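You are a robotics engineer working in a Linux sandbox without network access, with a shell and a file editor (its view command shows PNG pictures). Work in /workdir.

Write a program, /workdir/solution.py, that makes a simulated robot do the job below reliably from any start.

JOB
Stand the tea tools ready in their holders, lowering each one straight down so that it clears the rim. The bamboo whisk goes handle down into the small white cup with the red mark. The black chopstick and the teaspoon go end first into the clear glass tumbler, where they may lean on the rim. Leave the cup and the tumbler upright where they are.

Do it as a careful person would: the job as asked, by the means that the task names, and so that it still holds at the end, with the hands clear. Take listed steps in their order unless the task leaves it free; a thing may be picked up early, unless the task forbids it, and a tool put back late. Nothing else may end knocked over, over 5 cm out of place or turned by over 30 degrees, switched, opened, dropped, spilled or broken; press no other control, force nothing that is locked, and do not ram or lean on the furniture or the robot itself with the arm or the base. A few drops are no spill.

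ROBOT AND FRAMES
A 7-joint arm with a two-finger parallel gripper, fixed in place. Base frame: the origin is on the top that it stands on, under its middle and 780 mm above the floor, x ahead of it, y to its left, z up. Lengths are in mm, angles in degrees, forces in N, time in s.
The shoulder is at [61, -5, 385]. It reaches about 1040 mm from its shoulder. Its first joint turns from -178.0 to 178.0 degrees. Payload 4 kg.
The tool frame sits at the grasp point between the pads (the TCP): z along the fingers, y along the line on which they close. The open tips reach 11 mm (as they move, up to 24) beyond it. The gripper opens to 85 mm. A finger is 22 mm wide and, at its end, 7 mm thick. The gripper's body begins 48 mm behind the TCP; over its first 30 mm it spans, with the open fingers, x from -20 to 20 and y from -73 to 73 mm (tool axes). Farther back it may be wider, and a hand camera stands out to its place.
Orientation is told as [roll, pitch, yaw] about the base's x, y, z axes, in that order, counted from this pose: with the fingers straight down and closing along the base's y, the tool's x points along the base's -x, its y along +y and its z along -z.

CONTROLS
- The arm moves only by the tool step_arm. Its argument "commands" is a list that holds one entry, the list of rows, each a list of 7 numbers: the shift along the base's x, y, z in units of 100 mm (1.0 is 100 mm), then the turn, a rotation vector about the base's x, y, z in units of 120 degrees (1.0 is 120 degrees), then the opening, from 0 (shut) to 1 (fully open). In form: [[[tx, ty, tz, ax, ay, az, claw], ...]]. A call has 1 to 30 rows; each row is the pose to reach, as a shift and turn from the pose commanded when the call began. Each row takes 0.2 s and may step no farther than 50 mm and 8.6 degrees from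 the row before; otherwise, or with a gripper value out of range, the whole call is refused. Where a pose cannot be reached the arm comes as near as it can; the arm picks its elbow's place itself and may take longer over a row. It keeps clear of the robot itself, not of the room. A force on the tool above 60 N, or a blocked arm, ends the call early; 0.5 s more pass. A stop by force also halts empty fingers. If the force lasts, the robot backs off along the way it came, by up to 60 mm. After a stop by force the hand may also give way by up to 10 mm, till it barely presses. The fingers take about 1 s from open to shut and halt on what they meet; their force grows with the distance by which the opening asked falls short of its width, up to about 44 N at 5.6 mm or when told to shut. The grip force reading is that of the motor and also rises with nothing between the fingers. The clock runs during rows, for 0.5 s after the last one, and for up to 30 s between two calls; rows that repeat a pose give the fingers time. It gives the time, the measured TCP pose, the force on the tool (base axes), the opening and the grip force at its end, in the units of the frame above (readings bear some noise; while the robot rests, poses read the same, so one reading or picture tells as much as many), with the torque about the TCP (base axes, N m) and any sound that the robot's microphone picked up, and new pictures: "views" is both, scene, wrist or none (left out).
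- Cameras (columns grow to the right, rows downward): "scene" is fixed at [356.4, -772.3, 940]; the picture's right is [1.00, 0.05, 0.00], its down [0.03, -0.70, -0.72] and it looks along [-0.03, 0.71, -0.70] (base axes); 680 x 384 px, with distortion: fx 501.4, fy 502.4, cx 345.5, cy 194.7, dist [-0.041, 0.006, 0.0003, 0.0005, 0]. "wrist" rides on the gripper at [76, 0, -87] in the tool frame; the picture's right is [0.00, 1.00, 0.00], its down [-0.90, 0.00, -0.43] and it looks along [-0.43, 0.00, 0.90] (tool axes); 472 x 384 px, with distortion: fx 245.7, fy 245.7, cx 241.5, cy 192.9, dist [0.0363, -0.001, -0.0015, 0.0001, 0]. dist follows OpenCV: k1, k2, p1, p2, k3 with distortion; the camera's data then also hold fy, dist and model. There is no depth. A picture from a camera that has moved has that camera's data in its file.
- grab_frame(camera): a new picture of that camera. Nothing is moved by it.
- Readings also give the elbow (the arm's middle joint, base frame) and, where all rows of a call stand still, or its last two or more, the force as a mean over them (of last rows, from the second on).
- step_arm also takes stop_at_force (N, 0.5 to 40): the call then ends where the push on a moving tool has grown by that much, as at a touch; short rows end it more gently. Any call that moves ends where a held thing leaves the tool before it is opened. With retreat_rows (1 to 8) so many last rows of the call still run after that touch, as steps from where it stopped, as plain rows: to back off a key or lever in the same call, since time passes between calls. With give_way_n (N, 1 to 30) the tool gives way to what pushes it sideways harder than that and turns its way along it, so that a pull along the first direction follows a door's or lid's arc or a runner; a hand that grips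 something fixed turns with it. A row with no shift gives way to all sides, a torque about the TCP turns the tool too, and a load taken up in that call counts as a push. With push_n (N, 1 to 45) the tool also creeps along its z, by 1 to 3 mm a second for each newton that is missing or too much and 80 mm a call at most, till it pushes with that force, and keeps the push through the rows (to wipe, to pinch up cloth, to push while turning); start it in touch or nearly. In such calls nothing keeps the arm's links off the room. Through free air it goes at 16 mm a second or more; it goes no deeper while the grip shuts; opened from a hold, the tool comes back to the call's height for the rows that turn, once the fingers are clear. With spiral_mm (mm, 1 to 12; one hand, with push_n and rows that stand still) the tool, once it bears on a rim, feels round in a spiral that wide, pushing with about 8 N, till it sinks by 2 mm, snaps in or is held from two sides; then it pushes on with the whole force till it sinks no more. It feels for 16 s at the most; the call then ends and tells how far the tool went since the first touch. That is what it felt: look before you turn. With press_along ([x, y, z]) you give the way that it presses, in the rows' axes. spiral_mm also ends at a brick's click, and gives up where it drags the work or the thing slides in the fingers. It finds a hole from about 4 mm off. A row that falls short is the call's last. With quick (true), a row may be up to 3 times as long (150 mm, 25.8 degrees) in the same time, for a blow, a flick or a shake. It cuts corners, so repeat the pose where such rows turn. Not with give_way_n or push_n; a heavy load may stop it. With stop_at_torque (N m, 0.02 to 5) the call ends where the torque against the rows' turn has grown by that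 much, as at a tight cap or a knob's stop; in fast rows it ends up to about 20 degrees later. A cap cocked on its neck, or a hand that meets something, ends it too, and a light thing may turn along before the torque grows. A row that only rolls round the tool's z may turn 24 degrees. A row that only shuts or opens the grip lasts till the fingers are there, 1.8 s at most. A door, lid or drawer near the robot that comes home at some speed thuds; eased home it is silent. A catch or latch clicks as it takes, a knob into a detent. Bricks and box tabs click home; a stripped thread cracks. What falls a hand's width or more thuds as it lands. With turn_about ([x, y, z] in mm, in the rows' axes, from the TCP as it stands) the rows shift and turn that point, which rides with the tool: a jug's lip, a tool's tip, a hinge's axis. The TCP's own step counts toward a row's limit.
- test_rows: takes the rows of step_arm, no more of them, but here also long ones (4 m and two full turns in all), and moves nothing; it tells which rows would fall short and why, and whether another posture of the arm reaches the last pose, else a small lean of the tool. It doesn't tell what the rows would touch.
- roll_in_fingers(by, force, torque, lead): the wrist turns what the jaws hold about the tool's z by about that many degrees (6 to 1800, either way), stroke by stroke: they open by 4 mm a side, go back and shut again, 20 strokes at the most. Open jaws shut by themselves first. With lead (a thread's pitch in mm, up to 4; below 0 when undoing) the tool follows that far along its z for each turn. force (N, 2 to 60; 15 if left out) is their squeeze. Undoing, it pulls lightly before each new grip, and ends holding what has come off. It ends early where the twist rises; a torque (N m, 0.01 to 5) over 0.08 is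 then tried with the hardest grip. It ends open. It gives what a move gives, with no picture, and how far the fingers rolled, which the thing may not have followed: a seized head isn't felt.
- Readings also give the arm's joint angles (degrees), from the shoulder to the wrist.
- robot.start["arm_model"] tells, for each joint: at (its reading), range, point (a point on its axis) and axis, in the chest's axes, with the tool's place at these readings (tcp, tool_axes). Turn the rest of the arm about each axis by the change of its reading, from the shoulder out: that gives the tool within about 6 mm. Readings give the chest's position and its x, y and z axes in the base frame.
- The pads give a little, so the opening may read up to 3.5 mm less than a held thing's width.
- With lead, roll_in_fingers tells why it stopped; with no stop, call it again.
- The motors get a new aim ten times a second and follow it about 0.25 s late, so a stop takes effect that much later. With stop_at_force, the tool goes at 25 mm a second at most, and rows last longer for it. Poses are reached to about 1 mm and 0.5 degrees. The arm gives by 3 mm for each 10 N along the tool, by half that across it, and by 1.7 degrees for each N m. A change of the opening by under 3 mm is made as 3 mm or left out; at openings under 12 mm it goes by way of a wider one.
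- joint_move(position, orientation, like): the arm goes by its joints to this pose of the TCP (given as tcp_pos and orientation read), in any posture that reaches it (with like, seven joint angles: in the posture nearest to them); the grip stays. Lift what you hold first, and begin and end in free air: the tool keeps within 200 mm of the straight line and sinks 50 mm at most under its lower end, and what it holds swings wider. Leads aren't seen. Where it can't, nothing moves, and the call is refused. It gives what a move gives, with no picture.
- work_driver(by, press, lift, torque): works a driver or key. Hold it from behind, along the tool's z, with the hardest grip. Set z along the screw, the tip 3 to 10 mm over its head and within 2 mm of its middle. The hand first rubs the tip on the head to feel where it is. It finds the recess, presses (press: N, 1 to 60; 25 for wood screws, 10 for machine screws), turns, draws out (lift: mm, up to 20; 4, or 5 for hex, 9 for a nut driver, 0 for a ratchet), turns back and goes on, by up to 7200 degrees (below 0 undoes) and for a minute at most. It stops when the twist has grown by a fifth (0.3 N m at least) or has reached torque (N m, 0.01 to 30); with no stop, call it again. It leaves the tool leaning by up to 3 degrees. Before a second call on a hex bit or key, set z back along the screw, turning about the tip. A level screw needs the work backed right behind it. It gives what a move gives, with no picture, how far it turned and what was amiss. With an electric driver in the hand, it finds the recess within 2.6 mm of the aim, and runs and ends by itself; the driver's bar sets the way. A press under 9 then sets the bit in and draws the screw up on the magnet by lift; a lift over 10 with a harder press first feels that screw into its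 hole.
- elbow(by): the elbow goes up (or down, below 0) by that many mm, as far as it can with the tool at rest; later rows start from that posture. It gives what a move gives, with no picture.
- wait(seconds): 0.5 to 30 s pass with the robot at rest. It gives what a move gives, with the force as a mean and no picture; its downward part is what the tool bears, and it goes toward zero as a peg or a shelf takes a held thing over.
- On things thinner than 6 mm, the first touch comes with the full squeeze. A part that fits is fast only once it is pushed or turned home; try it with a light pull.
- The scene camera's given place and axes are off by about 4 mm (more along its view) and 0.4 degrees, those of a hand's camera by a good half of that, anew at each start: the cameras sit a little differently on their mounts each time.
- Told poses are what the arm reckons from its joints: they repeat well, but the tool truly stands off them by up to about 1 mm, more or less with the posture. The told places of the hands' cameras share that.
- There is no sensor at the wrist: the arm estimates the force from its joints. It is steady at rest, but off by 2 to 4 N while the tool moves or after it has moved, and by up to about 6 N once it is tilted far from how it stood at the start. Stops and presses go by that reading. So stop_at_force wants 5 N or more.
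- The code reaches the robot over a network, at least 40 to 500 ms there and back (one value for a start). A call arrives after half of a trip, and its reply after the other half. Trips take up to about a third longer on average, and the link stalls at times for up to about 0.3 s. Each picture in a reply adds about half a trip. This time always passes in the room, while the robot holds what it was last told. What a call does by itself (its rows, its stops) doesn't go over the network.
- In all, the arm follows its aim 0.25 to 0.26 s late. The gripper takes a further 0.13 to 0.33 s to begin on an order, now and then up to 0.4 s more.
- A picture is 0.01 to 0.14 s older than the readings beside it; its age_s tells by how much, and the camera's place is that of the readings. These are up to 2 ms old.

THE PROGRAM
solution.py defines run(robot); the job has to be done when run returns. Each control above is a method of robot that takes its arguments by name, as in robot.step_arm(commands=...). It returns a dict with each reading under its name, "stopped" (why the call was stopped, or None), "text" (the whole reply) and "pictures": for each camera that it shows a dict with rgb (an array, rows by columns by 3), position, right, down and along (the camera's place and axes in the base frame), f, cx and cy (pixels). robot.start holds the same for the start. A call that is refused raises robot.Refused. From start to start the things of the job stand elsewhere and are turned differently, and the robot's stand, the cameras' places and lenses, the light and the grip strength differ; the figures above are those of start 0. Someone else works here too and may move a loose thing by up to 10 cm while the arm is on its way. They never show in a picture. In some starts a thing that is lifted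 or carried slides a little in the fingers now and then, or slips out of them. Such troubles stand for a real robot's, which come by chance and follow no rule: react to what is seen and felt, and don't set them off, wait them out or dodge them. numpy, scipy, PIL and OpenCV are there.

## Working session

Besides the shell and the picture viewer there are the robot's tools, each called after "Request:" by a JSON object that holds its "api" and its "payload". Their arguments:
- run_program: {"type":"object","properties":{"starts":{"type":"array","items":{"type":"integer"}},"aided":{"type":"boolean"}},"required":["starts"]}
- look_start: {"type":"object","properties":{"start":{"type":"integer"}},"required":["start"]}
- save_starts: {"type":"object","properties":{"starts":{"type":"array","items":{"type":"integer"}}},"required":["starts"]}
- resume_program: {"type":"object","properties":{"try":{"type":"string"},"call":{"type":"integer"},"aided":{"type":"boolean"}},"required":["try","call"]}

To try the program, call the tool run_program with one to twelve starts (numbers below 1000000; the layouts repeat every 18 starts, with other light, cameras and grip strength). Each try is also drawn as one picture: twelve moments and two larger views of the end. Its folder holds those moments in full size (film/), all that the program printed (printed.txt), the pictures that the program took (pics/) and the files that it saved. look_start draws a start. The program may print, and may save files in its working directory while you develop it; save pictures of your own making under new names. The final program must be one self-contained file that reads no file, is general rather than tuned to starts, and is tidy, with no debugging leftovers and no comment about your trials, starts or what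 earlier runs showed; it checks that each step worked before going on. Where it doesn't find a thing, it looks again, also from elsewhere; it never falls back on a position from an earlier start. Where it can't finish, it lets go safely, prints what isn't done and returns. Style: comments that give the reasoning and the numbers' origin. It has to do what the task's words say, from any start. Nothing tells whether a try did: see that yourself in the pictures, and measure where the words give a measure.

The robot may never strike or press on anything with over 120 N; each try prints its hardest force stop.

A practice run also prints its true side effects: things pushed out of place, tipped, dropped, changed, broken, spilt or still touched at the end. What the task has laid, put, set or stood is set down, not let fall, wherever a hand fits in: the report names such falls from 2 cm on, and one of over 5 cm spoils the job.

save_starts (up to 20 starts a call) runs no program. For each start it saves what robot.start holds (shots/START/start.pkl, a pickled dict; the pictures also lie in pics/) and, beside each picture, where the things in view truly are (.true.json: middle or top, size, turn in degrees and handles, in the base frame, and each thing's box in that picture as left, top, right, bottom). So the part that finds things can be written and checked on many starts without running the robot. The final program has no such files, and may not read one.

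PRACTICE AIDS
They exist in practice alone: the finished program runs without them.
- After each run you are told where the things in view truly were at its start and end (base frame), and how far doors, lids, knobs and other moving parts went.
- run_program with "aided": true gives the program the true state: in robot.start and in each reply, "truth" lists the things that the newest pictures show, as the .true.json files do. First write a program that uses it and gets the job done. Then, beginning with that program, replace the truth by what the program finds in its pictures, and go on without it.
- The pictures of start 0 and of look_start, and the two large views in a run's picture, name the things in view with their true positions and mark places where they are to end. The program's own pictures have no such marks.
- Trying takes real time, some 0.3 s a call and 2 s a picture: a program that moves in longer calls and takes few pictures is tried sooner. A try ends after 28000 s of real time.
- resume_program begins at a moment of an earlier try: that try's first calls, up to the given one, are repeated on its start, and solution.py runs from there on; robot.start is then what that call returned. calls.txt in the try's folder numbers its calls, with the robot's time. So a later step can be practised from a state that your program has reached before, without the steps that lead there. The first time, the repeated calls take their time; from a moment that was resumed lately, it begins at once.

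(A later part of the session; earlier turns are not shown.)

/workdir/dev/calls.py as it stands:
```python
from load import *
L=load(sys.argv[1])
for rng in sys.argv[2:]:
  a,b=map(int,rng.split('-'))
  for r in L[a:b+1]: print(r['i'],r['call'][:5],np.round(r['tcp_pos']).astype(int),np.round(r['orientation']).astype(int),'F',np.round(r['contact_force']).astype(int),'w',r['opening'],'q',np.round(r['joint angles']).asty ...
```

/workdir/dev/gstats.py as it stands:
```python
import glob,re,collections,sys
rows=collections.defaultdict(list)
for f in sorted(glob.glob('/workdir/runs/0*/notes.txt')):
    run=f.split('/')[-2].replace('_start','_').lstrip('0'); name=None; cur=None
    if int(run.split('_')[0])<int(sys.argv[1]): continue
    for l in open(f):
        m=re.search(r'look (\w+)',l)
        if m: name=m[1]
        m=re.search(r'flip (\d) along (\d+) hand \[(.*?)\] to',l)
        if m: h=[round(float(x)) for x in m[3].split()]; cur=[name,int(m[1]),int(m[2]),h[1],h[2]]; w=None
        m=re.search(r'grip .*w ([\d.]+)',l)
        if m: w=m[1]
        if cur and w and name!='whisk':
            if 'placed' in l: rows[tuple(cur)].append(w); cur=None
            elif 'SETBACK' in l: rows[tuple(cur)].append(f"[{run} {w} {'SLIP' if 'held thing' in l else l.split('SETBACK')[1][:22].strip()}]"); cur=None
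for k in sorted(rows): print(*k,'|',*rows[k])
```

View /workdir/runs/031_start217/film.png

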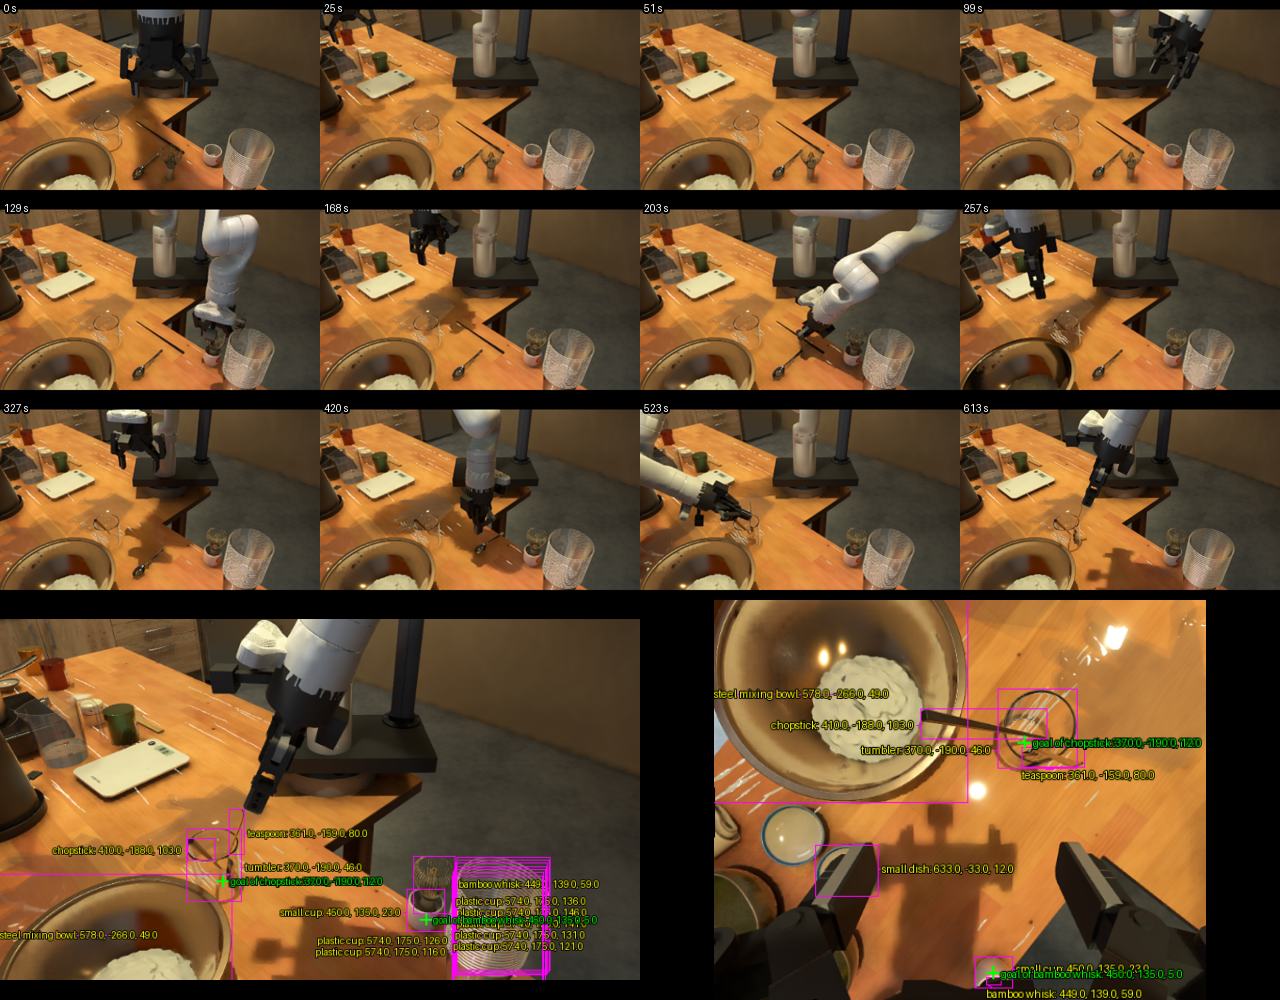

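```bash
cd /workdir/dev && python3 calls.py 31_217 158-163 189-209; sed -n 49,70p ../runs/031_start217/notes.txt | cut -c1-200; python3 gstats.py 9 | tail -30
```

```text
158 step_ [438 -36  36] [  0  10 143] F [1 0 1] w 24.3 q [ 11  51  16 128  47  -8 -85] el [383  56 649] 
159 step_ [438 -37  25] [  0  10 143] F [0 0 1] w 24.3 q [ 12  53  17 128  45 -10 -84] el [391  64 637] 14: the force on the tool changed by as much as was ask
160 step_ [438 -37  25] [  0  10 143] F [1 0 1] w 24.3 q [ 12  53  17 128  45 -10 -84] el [391  64 637] 
161 step_ [438 -37  26] [  0  10 143] F [0 0 1] w 8.4 q [ 12  53  17 128  45 -10 -84] el [390  64 637] 
162 step_ [435 -38  55] [  0  10 143] F [0 0 0] w 0.0 q [  8  47  13 129  47  -5 -84] el [367  40 670] 3: the held thing left the tool; the commanded pose is 
163 step_ [435 -38  55] [  0  10 143] F [0 0 0] w 24.0 q [  8  47  13 129  47  -5 -84] el [367  40 670] 
189 grab_ [430 -34  71] [  0 -20 -38] F [ 0 -1  2] w 24.0 q [-27  60 -47 135 112  56  32] el [ 379 -169  601] 
190 step_ [430 -34  36] [  0 -20 -38] F [1 1 2] w 24.0 q [-25  66 -44 134 118  58  27] el [ 403 -171  560] 
191 step_ [430 -34  26] [  0 -20 -38] F [1 1 3] w 24.0 q [-25  68 -43 134 120  59  26] el [ 408 -171  548] 13: the force on the tool changed by as much as was ask
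192 step_ [430 -34  26] [  0 -20 -38] F [1 1 2] w 24.0 q [-25  68 -43 134 120  59  26] el [ 408 -171  548] 
193 step_ [430 -34  26] [  0 -20 -38] F [1 2 1] w 8.1 q [-25  68 -43 134 120  59  26] el [ 407 -172  549] 
194 step_ [430 -34  57] [  0 -20 -39] F [1 1 0] w 8.1 q [-26  62 -45 135 115  56  29] el [ 388 -170  586] 
195 step_ [ 383 -152  223] [  0  55 -82] F [-2 -2  0] w 8.1 q [-81  78 -72  85  21  88 108] el [ 117 -406  482] 
196 step_ [ 370 -213  221] [  0  70 -91] F [-2 -3  0] w 8.1 q [-86  87 -70  72  14  98 112] el [  79 -419  416] 
197 step_ [ 370 -195  177] [ -1  70 -91] F [-1 -5  0] w 7.5 q [-86  91 -69  74  18  94 113] el [  79 -420  386] 
198 step_ [ 370 -196  127] [ -1  70 -91] F [-2 -3  2] w 7.5 q [-85  95 -66  71  21  93 117] el [  86 -419  355] 
199 step_ [ 370 -196  109] [ -1  70 -91] F [-2 -3  3] w 7.5 q [-85  96 -66  70  22  93 118] el [  90 -418  343] 
200 step_ [ 370 -196  166] [  0  70 -91] F [-1 -4 -3] w 7.5 q [-86  91 -68  74  18  94 114] el [  82 -420  383] 
201 step_ [ 370 -213  233] [  0  70 -91] F [-2 -3 -2] w 7.5 q [-86  86 -71  72  14  99 111] el [  77 -419  422] 
202 step_ [389 -65 233] [  0  32 -69] F [-1 -2 -1] w 7.5 q [-70  62 -75 102  30  72  98] el [ 178 -348  590] 
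203 step_ [413 -27 206] [  0  -3 -48] F [-1  0  2] w 0.0 q [-48  43 -68 121  55  54  79] el [ 242 -214  698] 15: the held thing left the tool; the commanded pose is
204 step_ [412 -27 106] [  0  -3 -48] F [0 0 2] w 0.0 q [-38  53 -53 125  75  43  63] el [ 314 -212  645] 
205 step_ [412 -26  36] [  0  -3 -48] F [-1  0  1] w 0.0 q [-33  61 -44 125  91  39  50] el [ 363 -207  590] 
206 step_ [413 -26  30] [  0  -3 -48] F [-1  0  1] w 0.0 q [-33  62 -43 125  93  39  49] el [ 367 -208  585] 10: the force on the tool changed by as much as was ask
207 step_ [413 -27  30] [  0  -3 -48] F [-1  0  2] w 0.0 q [-33  62 -43 125  93  39  49] el [ 367 -208  585] 
208 step_ [413 -27  31] [  0  -3 -48] F [-1  0  3] w 25.5 q [-33  62 -43 125  92  39  49] el [ 366 -207  586] 
209 step_ [412 -26 265] [  0  -3 -48] F [-1  0 -1] w 24.0 q [-53  37 -75 116  45  60  88] el [ 200 -204  725] 
219 t453 look tumbler 0.73 <tumbl 370,-192,46 t0 h-180>
226 t464 look teaspoon 0.30 <teasp 379,12,6 t90 h-51>
235 t476 look teaspoon 0.30 <teasp 378,14,6 t90 h-51>
236 t478 plan cost 20.4 flip 0 along 86 hand [-51.  40.  -5.] to [ 371. -194.  114.  -75.  -50.   -0.] final [0. 0.]
240 t500 close 100 0.28 [-0.5 -0.4  0. ] 0.39 1.00
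242 t501 close 45 0.36 [-0.3 -0.2  0. ] -1.03 1.00
244 t507 touch 1.02 | w 21.6 F 2.9
246 t509 grip 6.88 | w 7.5 F 2.0
249 t517 above | w 7.5 F -0.2
252 t526 touch -1.43 | w 7.5 F 1.4
254 t528 placed | w 7.5 F -1.4
255 t530 open | w 21.9 F -0.8
264 t544 look tumbler 0.64 <tumbl 370,-192,46 t0 h-180>
273 t554 look teaspoon 0.05 <teasp 441,-343,6 t90 h55>
280 t565 look cup 0.67 <cup 450,136,22 t0 h-180>
288 t574 look whisk 0.34 <whisk 449,138,59 t1 h-124>
296 t588 look tumbler 0.66 <tumbl 370,-192,46 t0 h-180>
302 t595 look chopstick 0.47 <chops 412,-190,102 t38 h-176>
308 t604 look tumbler 0.66 <tumbl 370,-192,46 t0 h-180>
314 t612 look teaspoon 0.08 <teasp 444,-339,6 t90 h41>
teaspoon 0 104 0 0 | 8.5
teaspoon 0 104 10 0 | 8.9 8.7 9.0 [19_124 8.9 SLIP] 8.8 8.7 8.8 8.6 8.2 8.7 [20_135 8.8 SLIP] 8.4 [20_142 8.5 SLIP] 8.3 2.8 [25_167 8.4 SLIP] 8.4 8.5 2.8 8.7 [26_208 8.4 there is nothing to s] 8.9
teaspoon 0 104 20 0 | 8.8 [18_119 8.8 SLIP] 8.8 8.7 8.8 8.8 8.9 8.8 8.8 8.5
teaspoon 0 104 30 0 | 2.4
teaspoon 0 116 -20 0 | [20_131 9.2 SLIP]
teaspoon 1 80 -40 0 | 6.5
tumbler 0 92 -30 5 | 7.9
tumbler 0 92 -30 10 | 7.6
tumbler 0 92 30 0 | 8.0
tumbler 0 104 -20 0 | 8.8 8.4 [13_58 8.4 SLIP] 8.4 8.8
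tumbler 0 104 -10 0 | 8.3 8.3
tumbler 0 104 -10 5 | [12_49 0.0 the fingers did not g]
tumbler 0 104 10 0 | 8.8 8.3 8.8 8.8 9.0 8.5 8.8 8.5 8.5 [17_107 8.3 SLIP] 8.4
tumbler 0 104 20 0 | 8.9 8.9
tumbler 0 116 -10 0 | 9.2
tumbler 0 124 20 0 | 5.2 5.2
tumbler 0 136 0 0 | 5.7
tumbler 0 136 10 0 | [17_105 5.7 SLIP]
tumbler 0 136 20 0 | 5.5 5.5 5.6 5.8 5.6 5.6 5.6 [17_105 4.4 the tumbler's floor i] 5.8 5.6 [17_109 5.7 the way is out of rea] [17_111 5.6 the way is out of rea]
tumbler 0 136 30 0 | [13_58 5.6 SLIP] 5.7 5.6
tumbler 0 136 40 0 | 5.6 5.6
tumbler 0 160 -30 0 | 6.0
tumbler 0 160 10 0 | 6.0
tumbler 0 160 20 0 | 6.0
tumbler 0 172 20 0 | [10_56 6.0 the tumbler's floor i]
tumbler 0 172 30 0 | 6.0
tumbler 1 80 -40 0 | 6.3
tumbler 1 80 50 0 | [12_49 6.5 SLIP] [17_111 6.3 the tumbler's floor i]
tumbler 1 124 20 0 | 4.8
tumbler 1 124 30 0 | 4.7 4.7 4.8
```

```bash
cd /workdir && cat src/a_head.py src/b_things.py src/c_arm.py
```

```text
"""Stand the whisk in the small cup, then the chopstick and the teaspoon in the tumbler.

The hand camera sweeps the counter, and shapes of known size are matched to its pictures.
Each tool is then handled in a loop of look, plan, move and look again, so a tool that was
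shifted, upturned or lost from the fingers is simply found and taken anew.

Lengths are in mm and angles in degrees, in the base frame; the counter is the plane z = 0.
A hand pose is (x, y, z, heading, tilt, lean). The heading is the way that the camera's side of
the hand faces; it is not wrapped, as it also tells how the wrist is wound. The tilt swings the
fingers from straight down toward the heading, and the lean swings them to the left of it.
Most functions take whole arrays of poses or points, so that many options are weighed at once.
"""
import copy
import itertools
from collections import Counter
from contextlib import suppress
from dataclasses import dataclass, replace
from functools import cache, cached_property

import cv2
import numpy as np
from scipy import ndimage
from scipy.spatial.transform import Rotation

UP = np.array([0.0, 0.0, 1.0])


# ---------------------------------------------------------------- geometry

def level(heading):
    """The level unit vector at this heading."""
    angle = np.radians(heading)
    return np.stack([np.cos(angle), np.sin(angle), 0 * angle], -1)


def bearing(vector):
    return np.degrees(np.arctan2(vector[..., 1], vector[..., 0]))


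def wrap(angle):
    return (angle + 180) % 360 - 180


def norm(vector):
    return np.linalg.norm(vector, axis=-1)


def dot(a, b):
    return np.einsum("...i,...i", a, b)


def unit(vector):
    return vector / norm(vector)[..., None]


def frame(axis):
    """Three axes, as rows, of which the last is this one."""
    side = unit(np.cross(axis, [0.6, 0.5, 0.62]))  # any slant that nothing lies along will do
    return np.stack([side, np.cross(axis, side), axis], -2)


def axes(pose):
    """The hand's x, y and z axes, as columns."""
    angles = pose[..., [3, 5, 4]] * [1, 1, -1]
    turn = Rotation.from_euler("ZXY", angles.reshape(-1, 3), degrees=True)
    return turn.as_matrix().reshape(*angles.shape, 3) * [1, -1, -1]


def pose_of(point, turn, about):
    """The pose at this point with these axes; about is a heading near to it."""
    heading = about + wrap(bearing(turn[..., 1]) + 90 - about)
    tilt, lean = np.degrees([np.arctan2(turn[..., 2, 0], -turn[..., 2, 2]), np.arcsin(-turn[..., 2, 1])])
    return np.concatenate([point, np.stack([heading, tilt, lean], -1)], -1)


def attitude(heading, tilt, lean):
    return axes(np.array([0, 0, 0, heading, tilt, lean]))


def turn_between(old, new):
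    """The rotation vector that takes the old axes to the new ones."""
    return Rotation.from_matrix(new @ old.swapaxes(-1, -2)).as_rotvec(degrees=True)


def shifted(pose, shift):
    return pose + np.concatenate([shift, 0 * shift], -1)


def raised(pose, by):
    return shifted(pose, np.multiply.outer(by, UP))


def way(*poses):
    """The poses in a row; arrays of poses give as many ways."""
    return np.stack(np.broadcast_arrays(*poses), -2)


def subdivide(ways, shift, turn):
    """The ways, without their first pose, in steps of at most this shift and turn."""
    poses, steps = np.moveaxis(ways, -2, 0), []
    for a, b in zip(poses, poses[1:]):
        count = max(norm((b - a)[..., :3]).max() / shift, abs(b - a)[..., 3:].sum(-1).max() / turn, 1)
        steps.extend(np.linspace(a, b, int(np.ceil(count)) + 1)[1:])
    return way(*steps)


def rods(*rows):
    """Balls (x, y, z, radius) that fill rods (start, end, radius) and their mirror images in y."""
    balls = np.vstack([np.linspace((*a, r), (*b, r), int(norm(np.subtract(b, a)) / (r + 4)) + 2) for a, b, r in rows])
    return np.unique(np.vstack([balls, balls * [1, -1, 1, 1]]), axis=0)


def carried(points, poses):
    """Where points that are set out in the hand's axes come to be at each of the poses."""
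    return poses[..., None, :3] + points[:, :3] @ axes(poses).swapaxes(-1, -2)


# ---------------------------------------------------------------- the things

# Outlines as (distance from the foot, radius), measured on the things. The foot of a tool is
# the end that should go down: the whisk's handle, the chopstick's tip, the spoon's bowl.
OUTLINES = {
    "whisk": ((0, 10.5), (51, 11.5), (70, 20), (84, 26), (95, 29), (108, 26)),
    "chopstick": ((0, 1.8), (115, 2.8), (230, 3.5)),
    "teaspoon": ((0, 2), (6, 9), (15, 13.5), (25, 14.5), (36, 12), (47, 3), (70, 3), (132, 4.7), (140, 3)),
    "cup": ((0, 24), (45, 26)),
    "tumbler": ((0, 35), (92, 40)),
    "cup stack": ((0, 32), (105, 49), (198, 49)),
    "mixing bowl": ((0, 70), (50, 112), (98, 135)),
    "tea bowl": ((0, 40), (25, 60), (59, 62)),
    "dish": ((0, 25), (25, 42)),
}
BAND, CROWN = 52, 95  # from the whisk's foot to its black band, and to where it is widest
HOLDERS = {"whisk": "cup", "chopstick": "tumbler", "teaspoon": "tumbler"}  # the job, in its order
FLOORS = {"cup": 5.0, "tumbler": 12.0}  # height of a holder's inner floor
WALL = 2.5  # thickness of a holder's wall
RESTING = {"chopstick": 3.0, "teaspoon": 6.0}  # height of the axis of a tool that lies
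# (distance from the foot, height) that the pads must get under to hold a tool that lies; a spoon arches.
WAISTS = {"chopstick": OUTLINES["chopstick"], "teaspoon": ((55, 9.5), (128, 0))}
FAR = 75  # distances beyond this are of no interest


@cache
def distance_table(name):
    """Distances to a thing by (along its axis + FAR, out from its axis); holders are hollow."""
    outline = np.array(OUTLINES[name])
    along, out = np.mgrid[-FAR:outline[-1, 0] + FAR, :outline[:, 1].max() + FAR]
    depth = np.interp(along, *outline.T, left=-1, right=-1) - out
    return ndimage.distance_transform_edt((depth < 0) | ((depth > WALL) & (along > FLOORS.get(name, np.inf))))


@dataclass(frozen=True, eq=False)
class Thing:
    """A thing's place: its foot and the unit vector from there to its other end."""

    name: str
    foot: np.ndarray
    axis: np.ndarray
    flipped: bool = False  # the other end counts as the foot

    @property
    def length(self):
        return OUTLINES[self.name][-1][0]

    @property
    def middle(self):
        return self.at(self.length / 2)

    @cached_property
    def balls(self):
        """Balls that fill a tool, from its foot along -z and with its width along y."""
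        along = np.arange(2, self.length, 7)
        radii = self.radius(along)
        thick = np.minimum(radii, 5 if self.name == "teaspoon" else along + 4)  # a spoon is flat
        return rods(*[((0, 0, -s), (0, r - t, -s), t) for s, r, t in zip(along, radii, thick)])

    def at(self, along):
        return self.foot + np.multiply.outer(along, self.axis)

    def radius(self, along):
        return np.interp(self.length - along if self.flipped else along, *np.transpose(OUTLINES[self.name]))

    def beside(self, points):
        """How far the points are from an upright vessel, seen from above."""
        return norm((points - self.foot)[..., :2]) - self.radius(self.length)

    def stands_in(self, holder):
        """Whether a tool is as the job wants it: a stick on either end, the whisk upright on its handle."""
        if self.name == "whisk":  # its crown is at most 11 off the cup's axis; leaning on the rim, at least 26
            return self.axis[2] > 0 and norm((self.at(CROWN) - holder.foot)[:2]) < 19
        return abs(self.axis[2]) > 0.6 and holder.beside(self.at(0 if self.axis[2] > 0 else self.length)) < 5

    def hull(self, margin):
        """Rings of points round the thing, this far out from it."""
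        rings = [level(np.arange(0, 360, 15)) * (radius + margin) + along * UP for along, radius in OUTLINES[self.name]]
        return self.foot + np.vstack(rings) @ frame(self.axis)

    def rim(self, margin):
        """A vessel's rim as short convex pieces, each given by points this far out from it."""
        ring = self.at(self.length) + (self.radius(self.length) - WALL / 2) * level(np.arange(0, 361, 20))
        ball = margin * np.vstack([level(np.arange(0, 360, 45)), UP, -UP])
        return [np.vstack([a + ball, b + ball]) for a, b in itertools.pairwise(ring)]

    def other_way(self):
        return Thing(self.name, self.at(self.length), -self.axis, not self.flipped)

    def distance(self, points):
        if self.flipped:
            return self.other_way().distance(points)
        table, offset = distance_table(self.name), points - self.foot
        along = offset @ self.axis
        out = np.sqrt(abs(dot(offset, offset) - along ** 2))
        return table[np.clip(along + FAR + 0.5, 0, len(table) - 1).astype(int),
                     np.minimum(out + 0.5, table.shape[1] - 1).astype(int)]


def lying_whisk(middle, heading):
    """A whisk on its side, crown toward the heading: it rests on its handle's end and its crown."""
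    slope = np.arctan((29 - 10.5) / CROWN)
    axis = np.cos(slope) * level(heading) + np.sin(slope) * UP
    return Thing("whisk", np.r_[(middle - 54 * axis)[:2], 10.5], axis)


# ---------------------------------------------------------------- the arm

OPEN = 85.0
CLEAR_Z = 240.0  # over the tallest things: the cup stack, and the chopstick once it is in the tumbler
WRIST = 310.0  # from the TCP back to the wrist's middle, by the arm model


class Setback(Exception):
    """A step did not work out; the caller looks again and makes a new attempt."""


def finger_reach(width):
    """How far the tips stand beyond the TCP: they swing on links of 57, from 11 (open) to 24."""
    return min(24.0, np.sqrt(57.2 ** 2 - (width / 2 - 5) ** 2) - 32)


@cache
def hand_balls(width):
    """The hand at this opening, measured in side views of it."""
    pad, tip = width / 2, finger_reach(width)
    knuckle = (9, min(54 + 0.17 * width, 60), -64 - 0.3 * width)
    return rods(
        *[((x, pad + 3, tip - 3), (x, pad + 3, tip - 34), 4) for x in (-8, 8)],  # pads
        ((0, pad + 6, tip - 10), (0, pad + 6, tip - 42), 7),  # their backs
        *[((x, pad + 24, tip - 51), (x, *knuckle[1:]), 8) for x in (-9, 9)],  # outer links
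        *[((x, pad + 6, tip - 46), (x, 13, -77), 8) for x in (-12, 12)],  # inner links
        ((0, 8, -68), (0, 22, -88), 20),  # palm
        *[((x, 0, -115), (x, y, -115), 12) for x, y in ((-20, 20), (0, 28), (20, 20))],  # the body's edge
        ((0, 0, -142), (0, 0, -260), 41),  # body
        ((0, 0, -285), (0, 0, -WRIST - 25), 50),  # wrist
        ((-43, 0, -97), (-43, 0, -112), 17),  # plug
        ((82, 0, -102), (82, 0, -102), 20),  # hand camera
        ((45, 0, -122), (62, 0, -113), 8),  # its strut
        *[((x, 10, -156), (x, 32, -156), 17) for x in (48, 66)])  # the arm's own camera housing


def lowest(pose):
    """The height of the hand's lowest point, whatever its opening."""
    balls = np.vstack([hand_balls(0), hand_balls(OPEN)])
    return (carried(balls, pose)[..., 2] - balls[:, 3]).min(-1)


def overhead(pose):
    """The pose over this one at which the hand can travel over all things."""
    return raised(pose, np.maximum(CLEAR_Z - lowest(pose), 0))


class Kinematics:
    """Foretells the joint angles along ways: the arm moves its joints as little as it can."""

    def __init__(self, start):
        self.model = {key: np.array(value, float) for key, value in start["arm_model"].items()}
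        self.chest = np.array(start["chest position"]), np.array(start["chest axes"]).T
        self.shoulder = self.forward(self.model["at"][None])[2][0, 1]

    def forward(self, joints):
        """For rows of joint angles: the TCP, the tool's axes, and each joint's point and axis."""
        model, shift = self.model, self.chest[0]
        turn = np.tile(self.chest[1], (len(joints), 1, 1))
        points, spins = [], []
        for point, axis, angles in zip(model["point"], model["axis"], (joints - model["at"]).T):
            points.append(turn @ point + shift)
            spins.append(turn @ axis)
            turn = turn @ Rotation.from_rotvec(np.outer(angles, axis), degrees=True).as_matrix()
            shift = points[-1] - turn @ point
        return turn @ model["tcp"] + shift, turn @ model["tool_axes"].T, np.stack(points, 1), np.stack(spins, 1)

    def follow(self, joints, ways):
        """The joints at each way's end, and the least room to a joint's end along it."""
        joints, room = np.tile(joints, (len(ways), 1)), np.full(len(ways), np.inf)
        low, high = self.model["range"].T
        for poses in np.moveaxis(subdivide(ways, 60, 20), 1, 0):
            aim = axes(poses)
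            for _ in range(2):
                tcp, tool, points, spins = self.forward(joints)
                effect = np.concatenate([np.cross(spins, tcp[:, None] - points) / 1000, spins], 2)
                error = np.c_[(poses[:, :3] - tcp) / 1000, np.radians(turn_between(tool, aim))]
                step = effect @ np.linalg.solve(effect.swapaxes(1, 2) @ effect + 1e-6 * np.eye(6), error[..., None])
                joints += np.degrees(step[..., 0])
            # A straight elbow is where the reach ends, so it counts as an end 10 degrees early.
            room = np.c_[room, joints - low, high - joints, joints[:, 3] - 12].min(1)
            # No good either: a step that does not settle, or an elbow that comes down to the things.
            room[(abs(step).max((1, 2)) > 0.14) | (points[:, 3, 2] < CLEAR_Z + 125)] = -1
        return joints, room


class Arm:
    """Moves the hand through poses, and keeps track of the pose last commanded."""

    def __init__(self, robot):
        self.robot = robot
        self.kinematics = Kinematics(robot.start)
        self.reading = robot.start
        self.width = min(self.reading["opening"], OPEN)
        self.trail = []  # the poses passed since the fingers last moved
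        # With the last joint at zero, the camera's side of the hand faces away from the shoulder.
        self.pose = pose_of(*self.measured, self.outward(self.measured[0]) + self.joints[6])

    @property
    def joints(self):
        return np.array(self.reading["joint angles"], float)

    @property
    def measured(self):
        """The TCP and the tool's axes as last read."""
        turn = Rotation.from_euler("xyz", self.reading["orientation"], degrees=True)
        return np.array(self.reading["tcp_pos"]), turn.as_matrix() * [-1, 1, -1]

    @property
    def holding(self):
        """Whether something keeps the fingers from the opening that was asked."""
        return self.reading["opening"] > self.width + 1

    def outward(self, point):
        return bearing(point[..., :3] - self.kinematics.shoulder)

    def windings(self, poses):
        """(index, whole turns to add) for each way to wind the wrist to one of these poses.

        The last joint turns 175 either way, and the elbow adds a little to that.
        """
        turns = 360 * np.arange(-2, 3)
        index, which = np.nonzero(abs((poses[:, 3] - self.outward(poses))[:, None] + turns) < 195)
        return index, np.outer(turns[which], [0, 0, 0, 1, 0, 0])

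    def rows(self, poses):
        shift, turn = poses[:, :3] - self.pose[:3], turn_between(axes(self.pose), axes(poses))
        return [np.c_[shift / 100, turn / 120, np.full(len(poses), self.width / OPEN)].tolist()]

    def move(self, *poses, speed=200.0, feel=None):
        """Go through the poses at this speed (mm/s). With feel (N), tell whether a touch ended it."""
        steps = subdivide(way(self.pose, *poses), speed * 0.2, min(8.0, speed / 15))
        options = {"stop_at_force": feel} if feel else {}
        # 20 rows of 8 degrees stay under the half turn at which a rotation vector wraps.
        for part in np.split(steps, range(20, len(steps), 20)):
            rows = self.rows(part)
            if not feel and "would fall short" in self.robot.test_rows(commands=rows):
                raise Setback("the way is out of reach")
            self.reading = self.robot.step_arm(commands=rows, **options)
            tcp, tool = self.measured
            reason = self.reading["stopped"] or ("out of reach" if "out of reach" in self.reading["text"] else None)
            if reason or norm(tcp - part[-1, :3]) > 5 or norm(turn_between(tool, axes(part[-1]))) > 3:
                self.pose = pose_of(tcp, tool, part[len(part) // 2, 3])  # after a stop, rows count from here
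                self.trail.extend(part[:abs(part - self.pose).sum(1).argmin()])
                if feel and (not reason or "force" in reason):  # a light thing may hold the tool up short of a stop
                    return True
                raise Setback(f"the move ended early ({reason or 'it fell short'})")
            self.pose = part[-1]
            self.trail.extend(part)
        return False

    def grip(self, width):
        if width != self.width:
            self.width, self.trail = width, [self.pose]
            self.reading = self.robot.step_arm(commands=self.rows(way(*[self.pose] * 3)))

    def crossings(self, goals):
        """Ways up and over the things to above the goals, with their last joints and their room.

        Where the straight way strains a joint, the hand does its turning at half reach instead.
        """
        start, goals, shoulder = overhead(self.pose), overhead(goals), self.kinematics.shoulder
        options = []
        for pull in (0, 1):
            inner = [shifted(pose, pull * (shoulder + 480 * level(self.outward(pose)) - pose[..., :3]) * [1, 1, 0])
                     for pose in (start, goals)]
            ways = way(self.pose, start, *inner, goals)
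            options.append((ways, *self.kinematics.follow(self.joints, ways)))
        better = (options[0][2] < 8) & (options[1][2] >= options[0][2])
        for straight, pulled in zip(*options):
            straight[better] = pulled[better]
        return options[0]

    def travel(self, goal):
        """Go to above the goal. If something stops the hand, it draws back to where it was free."""
        _, start, *onward = self.crossings(goal[None])[0][0]
        try:
            self.move(start, *onward)
        except Setback:
            self.move(start)
            raise

    def raise_elbow(self):
        """The elbow drifts sideways as the hand turns; on top it leaves the joints most room."""
        if abs(self.joints[2]) > 15:
            self.reading = self.robot.elbow(by=300)
```

```bash
cd /workdir && cat src/d_plan.py
```

```text
# ---------------------------------------------------------------- planning

LEAST_GAP, GOOD_GAP = 3.0, 20.0  # things are placed to about 3, so a smaller gap may be none
LEAST_ROOM, GOOD_ROOM = 2.0, 15.0  # degrees left to a joint's end


def penalty(value, least, good):
    """Nothing from good on, 10 at least, and ruled out below that."""
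    return np.where(value < least, np.inf, 10 * (np.maximum(good - value, 0) / (good - least)) ** 2)


def gaps(balls, ways, things):
    """For each way, the least gap between the things and balls that ride along it."""
    centres = carried(balls, ways).reshape(-1, 3)
    distance = np.full(len(centres), float(FAR))
    x, y, z = centres.T.astype(np.float32, order="C")
    for thing in things:
        ends, wide = thing.at([0, thing.length]), FAR + max(radius for _, radius in OUTLINES[thing.name])
        low, high = ends.min(0) - wide, ends.max(0) + [wide, wide, FAR]
        near = np.flatnonzero((x > low[0]) & (x < high[0]) & (y > low[1]) & (y < high[1]) & (z < high[2]))
        distance[near] = np.minimum(distance[near], thing.distance(centres[near]))
    return (distance.reshape(*ways.shape[:-1], -1) - balls[:, 3]).min((-1, -2))


def column(poses, height):
    """The ways straight up from the poses."""
    return raised(poses[..., None, :], np.linspace(0, height, int(height / 25) + 2))


@dataclass(frozen=True)
class Grasp:
    """How a tool sits in the hand.

    A held tool has a pose like the hand's, with its foot in the place of the TCP and the way from
    its top to its foot in the place of the fingers: tilt 0 is upright, 90 is lying foot ahead.
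    """

    thing: Thing
    along: float  # from the foot to the point on the tool's axis that is between the pads
    seat: tuple  # where that point is in the hand's axes
    bend: float  # the hand's tilt when the tool is upright
    skew: float = 0.0  # and its lean

    @property
    def kind(self):
        return self.thing.flipped, round(self.bend / 10), self.skew

    @property
    def by_crown(self):
        return self.thing.name == "whisk" and not self.thing.flipped

    @property
    def width(self):
        return 2 * self.thing.radius(self.along)

    @property
    def spread(self):
        """The opening for coming and going: it leaves 8 a side, twice what the camera may be off."""
        return 2 * round(self.width / 2) + 16

    @cached_property
    def fan(self):
        """The room that the tool takes up if it slides round in the fingers, by up to 16 degrees."""
        turns, pivot = Rotation.from_euler("y", [[-16], [-8], [0], [8], [16]], degrees=True), -self.along * UP
        balls = self.thing.balls
        return np.vstack([np.c_[turn.apply(balls[:, :3] - pivot) + pivot, balls[:, 3]] for turn in turns])

    @cached_property
    def turn(self):
        return attitude(0, 0, 0).T @ attitude(0, self.bend, self.skew)

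    def hand(self, pose):
        """The hand's pose for this pose of the tool."""
        tool = axes(pose)
        hand = tool @ self.turn
        return pose_of(pose[..., :3] - self.along * tool[..., 2] - hand @ self.seat, hand, pose[..., 3])

    def pose(self, hand):
        """The tool's pose for this pose of the hand."""
        tool = axes(hand) @ self.turn.T
        return pose_of(hand[:3] + axes(hand) @ self.seat + self.along * tool[:, 2], tool, hand[3])

    def held(self, hand):
        """Where the tool is with the hand at this pose."""
        pose = self.pose(hand)
        thing = replace(self.thing, foot=pose[:3], axis=-axes(pose)[:, 2])
        return thing.other_way() if thing.flipped else thing

    def as_seen(self, tool, hand):
        """The grasp as it has turned out, if that is where the tool is with the hand at this pose."""
        x, y, z = -tool.axis @ axes(hand)
        seat = (tool.at(self.along) - hand[:3]) @ axes(hand)
        return Grasp(tool, self.along, tuple(seat), *np.degrees([np.arctan2(-x, z), np.arcsin(y)]))

    def leaving(self, hand):
        """The hand's way out from this pose: backward off a stick, and then up."""
        back = shifted(hand, -axes(hand)[..., 2] * (0 if self.thing.name == "whisk" else 40))
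        return way(hand, back, overhead(back))


def resting_pose(thing, heading, lean=0.0):
    """A tool's pose where it rests, as near as can be to this heading and lean."""
    x = unit(np.cross(thing.axis, attitude(heading, 0, lean)[:, 1]))
    return pose_of(thing.foot, np.stack([x, np.cross(x, thing.axis), -thing.axis], -1), heading)


def pinches(stick):
    """(cost, grasp, the tool's pose) for the ways to pinch the chopstick or the spoon where it lies.

    The lowest corner of the pads is set on the counter, and has to get under the stick's waist.
    The camera sees best from the foot's side. A lean, which lifts one pad, is only for tight spots.
    """
    leans = np.array([0, -5, 5, -10, 10, -15, 15])
    for tool, side in itertools.product((stick, stick.other_way()), (1, -1)):
        poses = [resting_pose(tool, bearing(-side * tool.axis), lean) for lean in leans]
        for along, tilt in itertools.product(range(26, stick.length - 20, 12), range(0, 60, 10)):
            if max(tool.radius(along + np.array([-13, 13]))) > tool.radius(along) + 2:
                continue  # where the spoon flares, the pads would slide off
            angle = np.radians(tilt)
            depth = finger_reach(0) - (RESTING[stick.name] - 11 * np.sin(angle)) / np.cos(angle)
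            grasp = Grasp(tool, along, (0, 0, depth), side * (tilt - 90))
            waist = np.interp(norm(tool.at(along + 10) - stick.foot), *np.transpose(WAISTS[stick.name]))
            # Leaning, the hand rests on the outer edge of one open finger, 6 behind its pad.
            bites = waist - ((grasp.spread + grasp.width) / 2 + 6) * abs(np.sin(np.radians(leans)))
            costs = penalty(bites, 0.2, 3) + abs(leans) / 1.5 + 3 * (side < 0)
            yield from zip(costs, itertools.repeat(grasp), poses)


def stick_grasps(stick):
    """The pinches that will do to stand a stick in the tumbler; either end may go first.

    The hand has to swing by a right angle, so it best takes the stick tilted 25 degrees one way and
    ends 65 the other way. It takes it well up from the foot, to stay over the tumbler's rim, but not
    by the flat end of the spoon's handle, which rolls over between the pads. Bowl up, the spoon is top-heavy.
    """
    least, best, most, backward = (100, 136, 185, 1) if stick.name == "chopstick" else (68, 92, 100, 8)
    for cost, grasp, pose in pinches(stick):
        if least < grasp.along < most:
            cost += backward * grasp.thing.flipped + ((grasp.along - best) / 25) ** 2
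            yield cost + ((abs(grasp.bend) - 65) / 18) ** 2, grasp, pose


def crown_grasps(whisk):
    """(cost, grasp, the tool's pose) for the whisk by its crown, which leaves the handle free for the cup.

    The crown is round enough to be taken aslant. With the hand bent back, its camera sees the handle too.
    """
    if whisk.axis[2] > 0.7:
        poses, bends = [(0, resting_pose(whisk, heading)) for heading in range(0, 360, 20)], range(-40, 50, 10)
    else:
        poses = [((lean / 10) ** 2, resting_pose(whisk, bearing(side * whisk.axis), lean))
                 for side in (1, -1) for lean in range(-16, 17, 8)]
        bends = (*range(-80, -15, 10), *range(20, 85, 10))
    for bend, skew in itertools.product(bends, (0, -9, 9, -17, 17)):
        grasp = Grasp(whisk, CROWN, (0, 0, 5), bend, skew)
        cost = ((bend + 15) / 25) ** 2 + 2 * (0 < bend < 60) + (skew / 8) ** 2
        for extra, pose in poses:
            yield cost + extra + ((pose[4] + bend) / 40) ** 2, grasp, pose


def handle_grasps(whisk):
    """The same by its handle, to take it to a free spot if its crown is underneath or hemmed in."""
    tool = whisk.other_way()
    if tool.axis[2] > 0.7:
        poses, bends = [(0, resting_pose(tool, heading)) for heading in range(0, 360, 15)], range(-25, 90, 10)
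    else:  # at a lean of 15, the lower finger just clears the counter
        poses = [(15 + (lean / 8) ** 2, resting_pose(tool, bearing(tool.axis), lean)) for lean in (0, -8, 8, -15, 15)]
        bends = range(55, 150, 10)
    for bend in bends:
        grasp = Grasp(tool, 80, (0, 0, 15), bend)
        for cost, pose in poses:
            yield cost + ((pose[4] + bend) / 30) ** 2, grasp, pose


def all_grasps(tool):
    if tool.name != "whisk":
        yield from stick_grasps(tool)
        return
    if tool.axis[2] > -0.7:
        yield from crown_grasps(tool)
    if tool.axis[2] < 0.7:
        yield from handle_grasps(tool)


@dataclass(frozen=True, eq=False)
class Plan:
    """The tool's poses: it is carried along route, sinks to down, leans to final and is let go."""

    cost: float
    grasp: Grasp
    route: np.ndarray
    down: np.ndarray
    final: np.ndarray
    dragged: bool = False  # it is only drawn over the counter, from where it lies to down

    def checked(self):
        if self is NO_PLAN:
            raise Setback("there is no clear way to take it to its place")
        return self


NO_PLAN = Plan(np.inf, None, None, None, None)


def cheapest(*plans):
    return min([NO_PLAN, *plans], key=lambda plan: plan.cost)


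class Planner:
    """Chooses a grasp, a way and a place that the arm reaches and that keep off all else."""

    def __init__(self, arm, scene, tool, holder, tried):
        self.arm, self.scene, self.tool, self.holder = arm, scene, tool, holder
        self.tried = tried.copy()  # how often each kind of grasp was used on this tool before
        self.others = [thing for thing in scene.things() if thing.name not in (tool.name, holder.name)]
        self.things = [*self.others, holder]
        self.places, self.on_counter = cache(self.places), cache(self.on_counter)

    def hand_cost(self, ways, grasp):
        """The cost of the hand's nearness to things along the ways, and of its first pose's reach."""
        first, balls = ways[..., 0, :], hand_balls(grasp.spread)
        body = balls if grasp.by_crown else balls[balls[:, 2] < -25]  # else the tips may touch the counter
        # Flat things such as gloves, up to 16 high, are not mapped: all behind the fingers stays over that.
        over = carried(body, first)[..., 2] - body[:, 3] - 16 * (body[:, 2] < -80)
        gap = np.minimum(gaps(balls, ways, self.things), over.min(-1))
        wrist = first[..., :3] - WRIST * axes(first)[..., 2]
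        # The room beyond the work is not mapped, so the wrist should not swing out into it.
        spare = np.maximum(norm(first[..., :2]), 600) + 60 - norm(wrist[..., :2])
        # The two long links, 420 and 315, put the wrist 250 to 730 from the shoulder.
        reach = 240 - abs(norm(wrist - self.arm.kinematics.shoulder) - 490)
        return penalty(gap, LEAST_GAP, GOOD_GAP) + penalty(spare, 0, 50) + penalty(reach, 0, 10)

    def winding_cost(self, hands):
        return ((hands[..., 3] - self.arm.outward(hands)) / 150) ** 2

    def held_cost(self, ways, grasp):
        """The cost of the nearness to things of a tool that leaves its place by these ways, and of the hand.

        Where the tool rests on or against a thing, their shapes may overlap. That much does not count.
        """
        start, ways, balls = ways[0, :1], subdivide(ways, 12, 12), grasp.thing.balls
        gap = np.min([gaps(balls, ways, [thing]) - min(gaps(balls, start, [thing]), 0) for thing in self.things], 0)
        hand_gap = gaps(hand_balls(round(grasp.width)), grasp.hand(ways), self.things)
        return penalty(gap, -2, 12) + penalty(hand_gap, 1, 10)

    def clear_picks(self, options):
        """(cost, grasp, the tool's pose) for those of the options that leave the hand room to come down.

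        Kinds of grasp that were tried before cost more, so as not to fail alike.
        """
        for grasp, group in itertools.groupby(options, lambda option: option[1]):
            costs, _, starts = map(np.array, zip(*group))
            hands = grasp.hand(starts)
            costs = costs + 3 * self.tried[grasp.kind] + self.hand_cost(column(hands, 180), grasp)
            for i, turns in zip(*self.arm.windings(hands)):
                if np.isfinite(costs[i]):
                    yield costs[i] + self.winding_cost(hands[i] + turns), grasp, starts[i] + turns

    def picks(self, options, outlook):
        """(promise, cost, grasp, the tool's pose, the joints) for the options that the arm can take, best first.

        The promise is the cost so far and the least that is still to come, which outlook tells for a grasp.
        """
        picks = [(cost + outlook(grasp), cost, grasp, start) for cost, grasp, start in self.clear_picks(options)]
        picks = sorted((pick for pick in picks if np.isfinite(pick[0])), key=lambda pick: pick[0])[:300]
        if not picks:
            return []
        promises, costs, grasps, starts = zip(*picks)
        hands = np.array([grasp.hand(start) for grasp, start in zip(grasps, starts)])
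        ways = np.concatenate([self.arm.crossings(hands)[0], hands[:, None]], 1)
        joints, room = self.arm.kinematics.follow(self.arm.joints, ways)
        strain = penalty(room, LEAST_ROOM, GOOD_ROOM)
        picks = zip(strain + promises, strain + costs, grasps, starts, joints)
        return sorted(picks, key=lambda pick: pick[0])[:np.isfinite(strain).sum()]

    def in_cup(self):
        """The headings are finely spaced: beside a tall thing and at full reach, few of them will do."""
        downs = np.array([(*self.holder.at(FLOORS["cup"]), heading, 0, 0) for heading in range(0, 360, 5)])
        return np.zeros(len(downs)), downs

    def in_tumbler(self, grasp):
        """For each heading, the spots where the tool sinks farthest from the wall and what is in it."""
        floor = self.holder.at(FLOORS["tumbler"])
        shifts = [(0, 0), *itertools.product((9, 17), range(0, 360, 45))]
        downs = np.array([[(*floor + out * level(h + turn), h, 0, 0) for out, turn in shifts]
                          for h in range(0, 360, 15)])
        sinking = raised(downs[..., None, :], np.arange(20, 100, 12))
        costs = (penalty(gaps(grasp.thing.balls, sinking, [self.holder]), 4, 18)
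                 + penalty(gaps(grasp.thing.balls, sinking, self.others), -4, 10))
        rows, best = np.arange(len(downs))[:, None], np.argsort(costs, 1, kind="stable")[:, :2]
        return costs[rows, best].ravel(), downs[rows, best].reshape(-1, 6)

    def on_counter(self, flipped):
        """Free spots for a whisk that has to be gripped anew. This detour costs more with each attempt.

        Held by its handle, it is best laid down where the hand can then get at its crown. Failing
        that, it is stood on its crown again. Standing it where it stood before would be of no use.
        """
        spots = list(itertools.product(self.scene.free_spots(self.things, self.tool.middle), range(0, 360, 30)))
        downs = np.array([(*spot, heading, 0, 0) for spot, heading in spots])
        useless = (abs(self.tool.axis[2]) > 0.99) & (norm(downs[:, :2] - self.tool.foot[:2]) < 45)
        costs = np.where(useless, np.inf, 30.0 * flipped)
        if flipped:
            lying = [(lying_whisk(spot, heading + 180), heading) for spot, heading in spots]
            regrasp = Grasp(self.tool, CROWN, (0, 0, 5), -60)
            hands = regrasp.hand(np.array([resting_pose(whisk, heading) for whisk, heading in lying]))
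            costs = np.r_[costs, 2 * self.hand_cost(column(hands, 180), regrasp)]
            downs = np.vstack([downs, [resting_pose(whisk.other_way(), heading) for whisk, heading in lying]])
        room = gaps(replace(self.tool, flipped=flipped).balls, downs[:, None], self.things)
        costs += penalty(room, 10, 60) + norm(downs[:, :3] - self.tool.middle) / 30
        return 18 + 15 * self.tried.total() + costs, downs

    def descent(self, down):
        """The tool's poses on its way to down: 24 over the rim, just inside it, and over its spot.

        It passes the tumbler's rim in the middle, which leaves most room if it has slid in the fingers.
        """
        over = raised(down, self.holder.length - FLOORS[self.holder.name])
        middle = shifted(over, (self.holder.foot - over[..., :3]) * [1, 1, 0] * (self.holder.name == "tumbler"))
        return raised(middle, 24), raised(middle, -12), raised(over, -20)

    def places(self, grasp):
        """The costs and the tool's poses of the places that leave the hand room."""
        if self.tool.name != "whisk":
            costs, downs = self.in_tumbler(grasp)
        elif grasp.thing.flipped:
            costs, downs = self.on_counter(True)
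        else:
            costs, downs = map(np.concatenate, zip(self.in_cup(), self.on_counter(False)))
        hands, upward = grasp.hand(downs), way(downs, downs, *self.descent(downs)[::-1])
        costs = costs + self.hand_cost(grasp.hand(subdivide(upward, 25, 20)), grasp)
        index, turns = self.arm.windings(hands)
        return costs[index] + self.winding_cost(hands[index] + turns), downs[index] + turns

    def lift(self, grasp, start):
        """(cost, the tool's pose) once it is off the counter: drawn aside, if anything overhangs it."""
        out, toward = np.array([(0, 0), *itertools.product((25, 60), range(0, 360, 45))]).T
        lifted = shifted(raised(start, 30 - out / 4), out[:, None] * level(toward))
        costs = out / 15 + self.held_cost(way(start, lifted, raised(lifted, 170)), grasp)
        return costs.min(), lifted[costs.argmin()]

    def route(self, grasp, start, down, joints):
        """(cost, the tool's poses, the joints at down): low and over the counter, in case it slips."""
        above = self.descent(down)[0]
        extra, swerve = np.array(list(itertools.product((0, 20, 55, 100, 165, 200), range(-180, 181, 60)))).T
        first, last = raised(start, above[2] - start[2] + extra), raised(above, extra)
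        middle = shifted((first + last) / 2, np.outer(swerve, level(bearing(down - start) + 90)))
        across = subdivide(way(first, middle, last), 25, 12)
        centres = carried(np.array([[0, 0, -self.tool.length / 2]]), across)[..., 0, :]
        routes = way(first, *np.moveaxis(across, 1, 0), above)
        joints, room = self.arm.kinematics.follow(joints, grasp.hand(subdivide(way(
            start, start, first, middle, last, down), 60, 20)))
        gap = np.minimum(gaps(grasp.fan, across, self.things),
                         gaps(hand_balls(round(grasp.width)), grasp.hand(across), self.things))
        costs = (extra / 30 + abs(swerve) / 90 + 10 * np.mean(~self.scene.on_counter(centres), 1)
                 + penalty(gap, LEAST_GAP + 8, GOOD_GAP) + penalty(room, LEAST_ROOM, GOOD_ROOM))
        best = costs.argmin()
        return costs[best], routes[best], joints[best]

    def leanings(self, grasp, down):
        """(cost, the tool's pose) for ways to lean it in the tumbler, so that it does not topple there.

        A tool comes to rest with its foot at the wall and its stem on the rim across from it. The
        hand takes it most of that way and stops short of both, so as not to push the light glass.
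        The chopstick is best turned toward or from the arm and away from the spoon: the hand has to
        come from the side with the spoon, and then the spoon's flat faces it.
        """
        holder, floor = self.holder, FLOORS["tumbler"]
        yield (6.0 if self.tool.name == "chopstick" else 2.0), down  # the spoon's middle would sink by just 10
        foot_room = holder.radius(floor) - WALL - grasp.thing.radius(15) - 6
        rim_room = holder.radius(holder.length) - WALL - 6
        for toward, share in itertools.product(range(0, 360, 30), (1, 0.5, 0)):
            foot = down[:3] + share * (holder.at(floor) - foot_room * level(toward) - down[:3])
            axis = unit(holder.at(holder.length) + rim_room * level(toward) - foot)
            cost = 1 - share
            if self.tool.name == "chopstick":
                spoon = next((thing for thing in self.others if thing.name == "teaspoon"), holder)
                cost += 3 * (1 - share) + 3 * (level(toward) @ level(self.arm.outward(foot) + 90)) ** 2
                cost += penalty(norm((foot + 200 * axis - spoon.middle)[:2]), 0, 160)
            yield cost, resting_pose(Thing(self.tool.name, foot, axis), down[3])

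    def release(self, grasp, down, joints):
        """(cost, the tool's pose) for letting go, with a clear way out."""
        options = self.leanings(grasp, down) if self.holder.name == "tumbler" else [(0.0, down)]
        costs, finals = map(np.array, zip(*options))
        leaning, out = subdivide(way(down, finals), 8, 8), grasp.leaving(grasp.hand(finals))
        hands = np.concatenate([grasp.hand(leaning), subdivide(out, 25, 20)], 1)
        _, room = self.arm.kinematics.follow(joints, np.concatenate([hands[:, :1], out], 1))
        costs = (costs + penalty(gaps(hand_balls(grasp.spread), hands, self.things), LEAST_GAP, GOOD_GAP) / 2
                 + penalty(gaps(grasp.thing.balls, leaning, self.others), -4, 4) + penalty(room, LEAST_ROOM, GOOD_ROOM))
        return costs.min(), finals[costs.argmin()]

    def delivery(self, cost, grasp, lead, joints):
        """Plans for the two most promising places, for a tool that first goes through the poses of lead."""
        costs, downs = self.places(grasp)
        costs, downs = cost + costs[np.isfinite(cost + costs)], downs[np.isfinite(cost + costs)]
        if not len(downs):
            return
        start, height = lead[-1], self.holder.length
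        ways = subdivide(way(start, start, raised(start, height), raised(downs, height), downs), 60, 20)
        _, room = self.arm.kinematics.follow(joints, grasp.hand(ways))
        costs = costs + abs(downs[:, 3] - start[3]) / 120
        for i in np.argsort(costs + penalty(room, -1, GOOD_ROOM) * 3)[:2]:
            route_cost, route, there = self.route(grasp, start, downs[i], joints)
            if np.isfinite(route_cost):
                release_cost, final = self.release(grasp, downs[i], there)
                yield Plan(costs[i] + route_cost + release_cost, grasp, way(*lead, *route), downs[i], final)

    def onward(self, grasp):
        """The best plan for a tool that is in the hand already."""
        return cheapest(*self.delivery(0, grasp, [grasp.pose(self.arm.pose)], self.arm.joints)).checked()

    def carry(self):
        """The best plan to take the tool up and carry it to a place.

        Grasps are worked out in full in the order of their promise: the more of them, the worse the best plan so far.
        """
        best, weighed = NO_PLAN, Counter()
        picks = self.picks(all_grasps(self.tool), lambda grasp: self.places(grasp)[0].min())
        for promise, cost, grasp, start, joints in picks:
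            if promise >= best.cost - 3 or weighed.total() >= min(3 + best.cost / 3, 40):
                break
            kind = grasp.kind, start[3] // 180
            if weighed[kind] < (1 if best.grasp else 2):
                weighed[kind] += 1
                lift_cost, lifted = self.lift(grasp, start)
                best = cheapest(best, *self.delivery(cost + lift_cost, grasp, [start, lifted], joints))
        return best

    def drags(self):
        """For each of some places round a stick, the best plan to draw it there over the counter; any pinch will do.

        The more open a place is, the better. It has to be near the work, as flat things beyond are not mapped.
        """
        out, toward = np.array(list(itertools.product((45, 90, 135), range(0, 360, 30)))).T
        shifts = out[:, None] * level(bearing(self.tool.axis) + toward)
        ends = self.tool.at([0, self.tool.length]) + shifts[:, None]
        spare = np.where(self.scene.on_counter(ends, 0), 160 - self.scene.off_work(ends), -1).min(1)
        options = []
        for _, cost, grasp, start, joints in self.picks(pinches(self.tool), lambda _: 0)[:6]:
            downs = shifted(start, shifts)
            _, room = self.arm.kinematics.follow(joints, grasp.hand(way(start, downs)))
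            costs = (cost + 4 + out / 45 + penalty(spare, 0, 60) + penalty(room, LEAST_ROOM, GOOD_ROOM)
                     + self.held_cost(way(start, downs), grasp) + self.hand_cost(column(grasp.hand(downs), 180), grasp)
                     + penalty(gaps(grasp.thing.balls, column(downs, 100), self.things), 0, 70))
            options.append([Plan(cost, grasp, way(start), down, down, True) for cost, down in zip(costs, downs)])
        return [cheapest(*plans) for plans in zip(*options)]

    def plan(self):
        """The best next move. To drag a stick costs 5 or more, and to carry it from an open place about 10."""
        best = self.carry()
        if self.tool.name != "whisk" and best.cost > 15:
            for drag in sorted(self.drags(), key=lambda plan: plan.cost)[:4]:
                if drag.cost < best.cost:
                    moved = drag.grasp.held(drag.grasp.hand(drag.down))
                    onward = Planner(self.arm, self.scene, moved, self.holder, self.tried).carry()
                    # With no way on from there it is still better than nothing, as a second drag may do.
                    best = cheapest(best, replace(drag, cost=drag.cost + min(onward.cost, 100)))
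        return best.checked()
```

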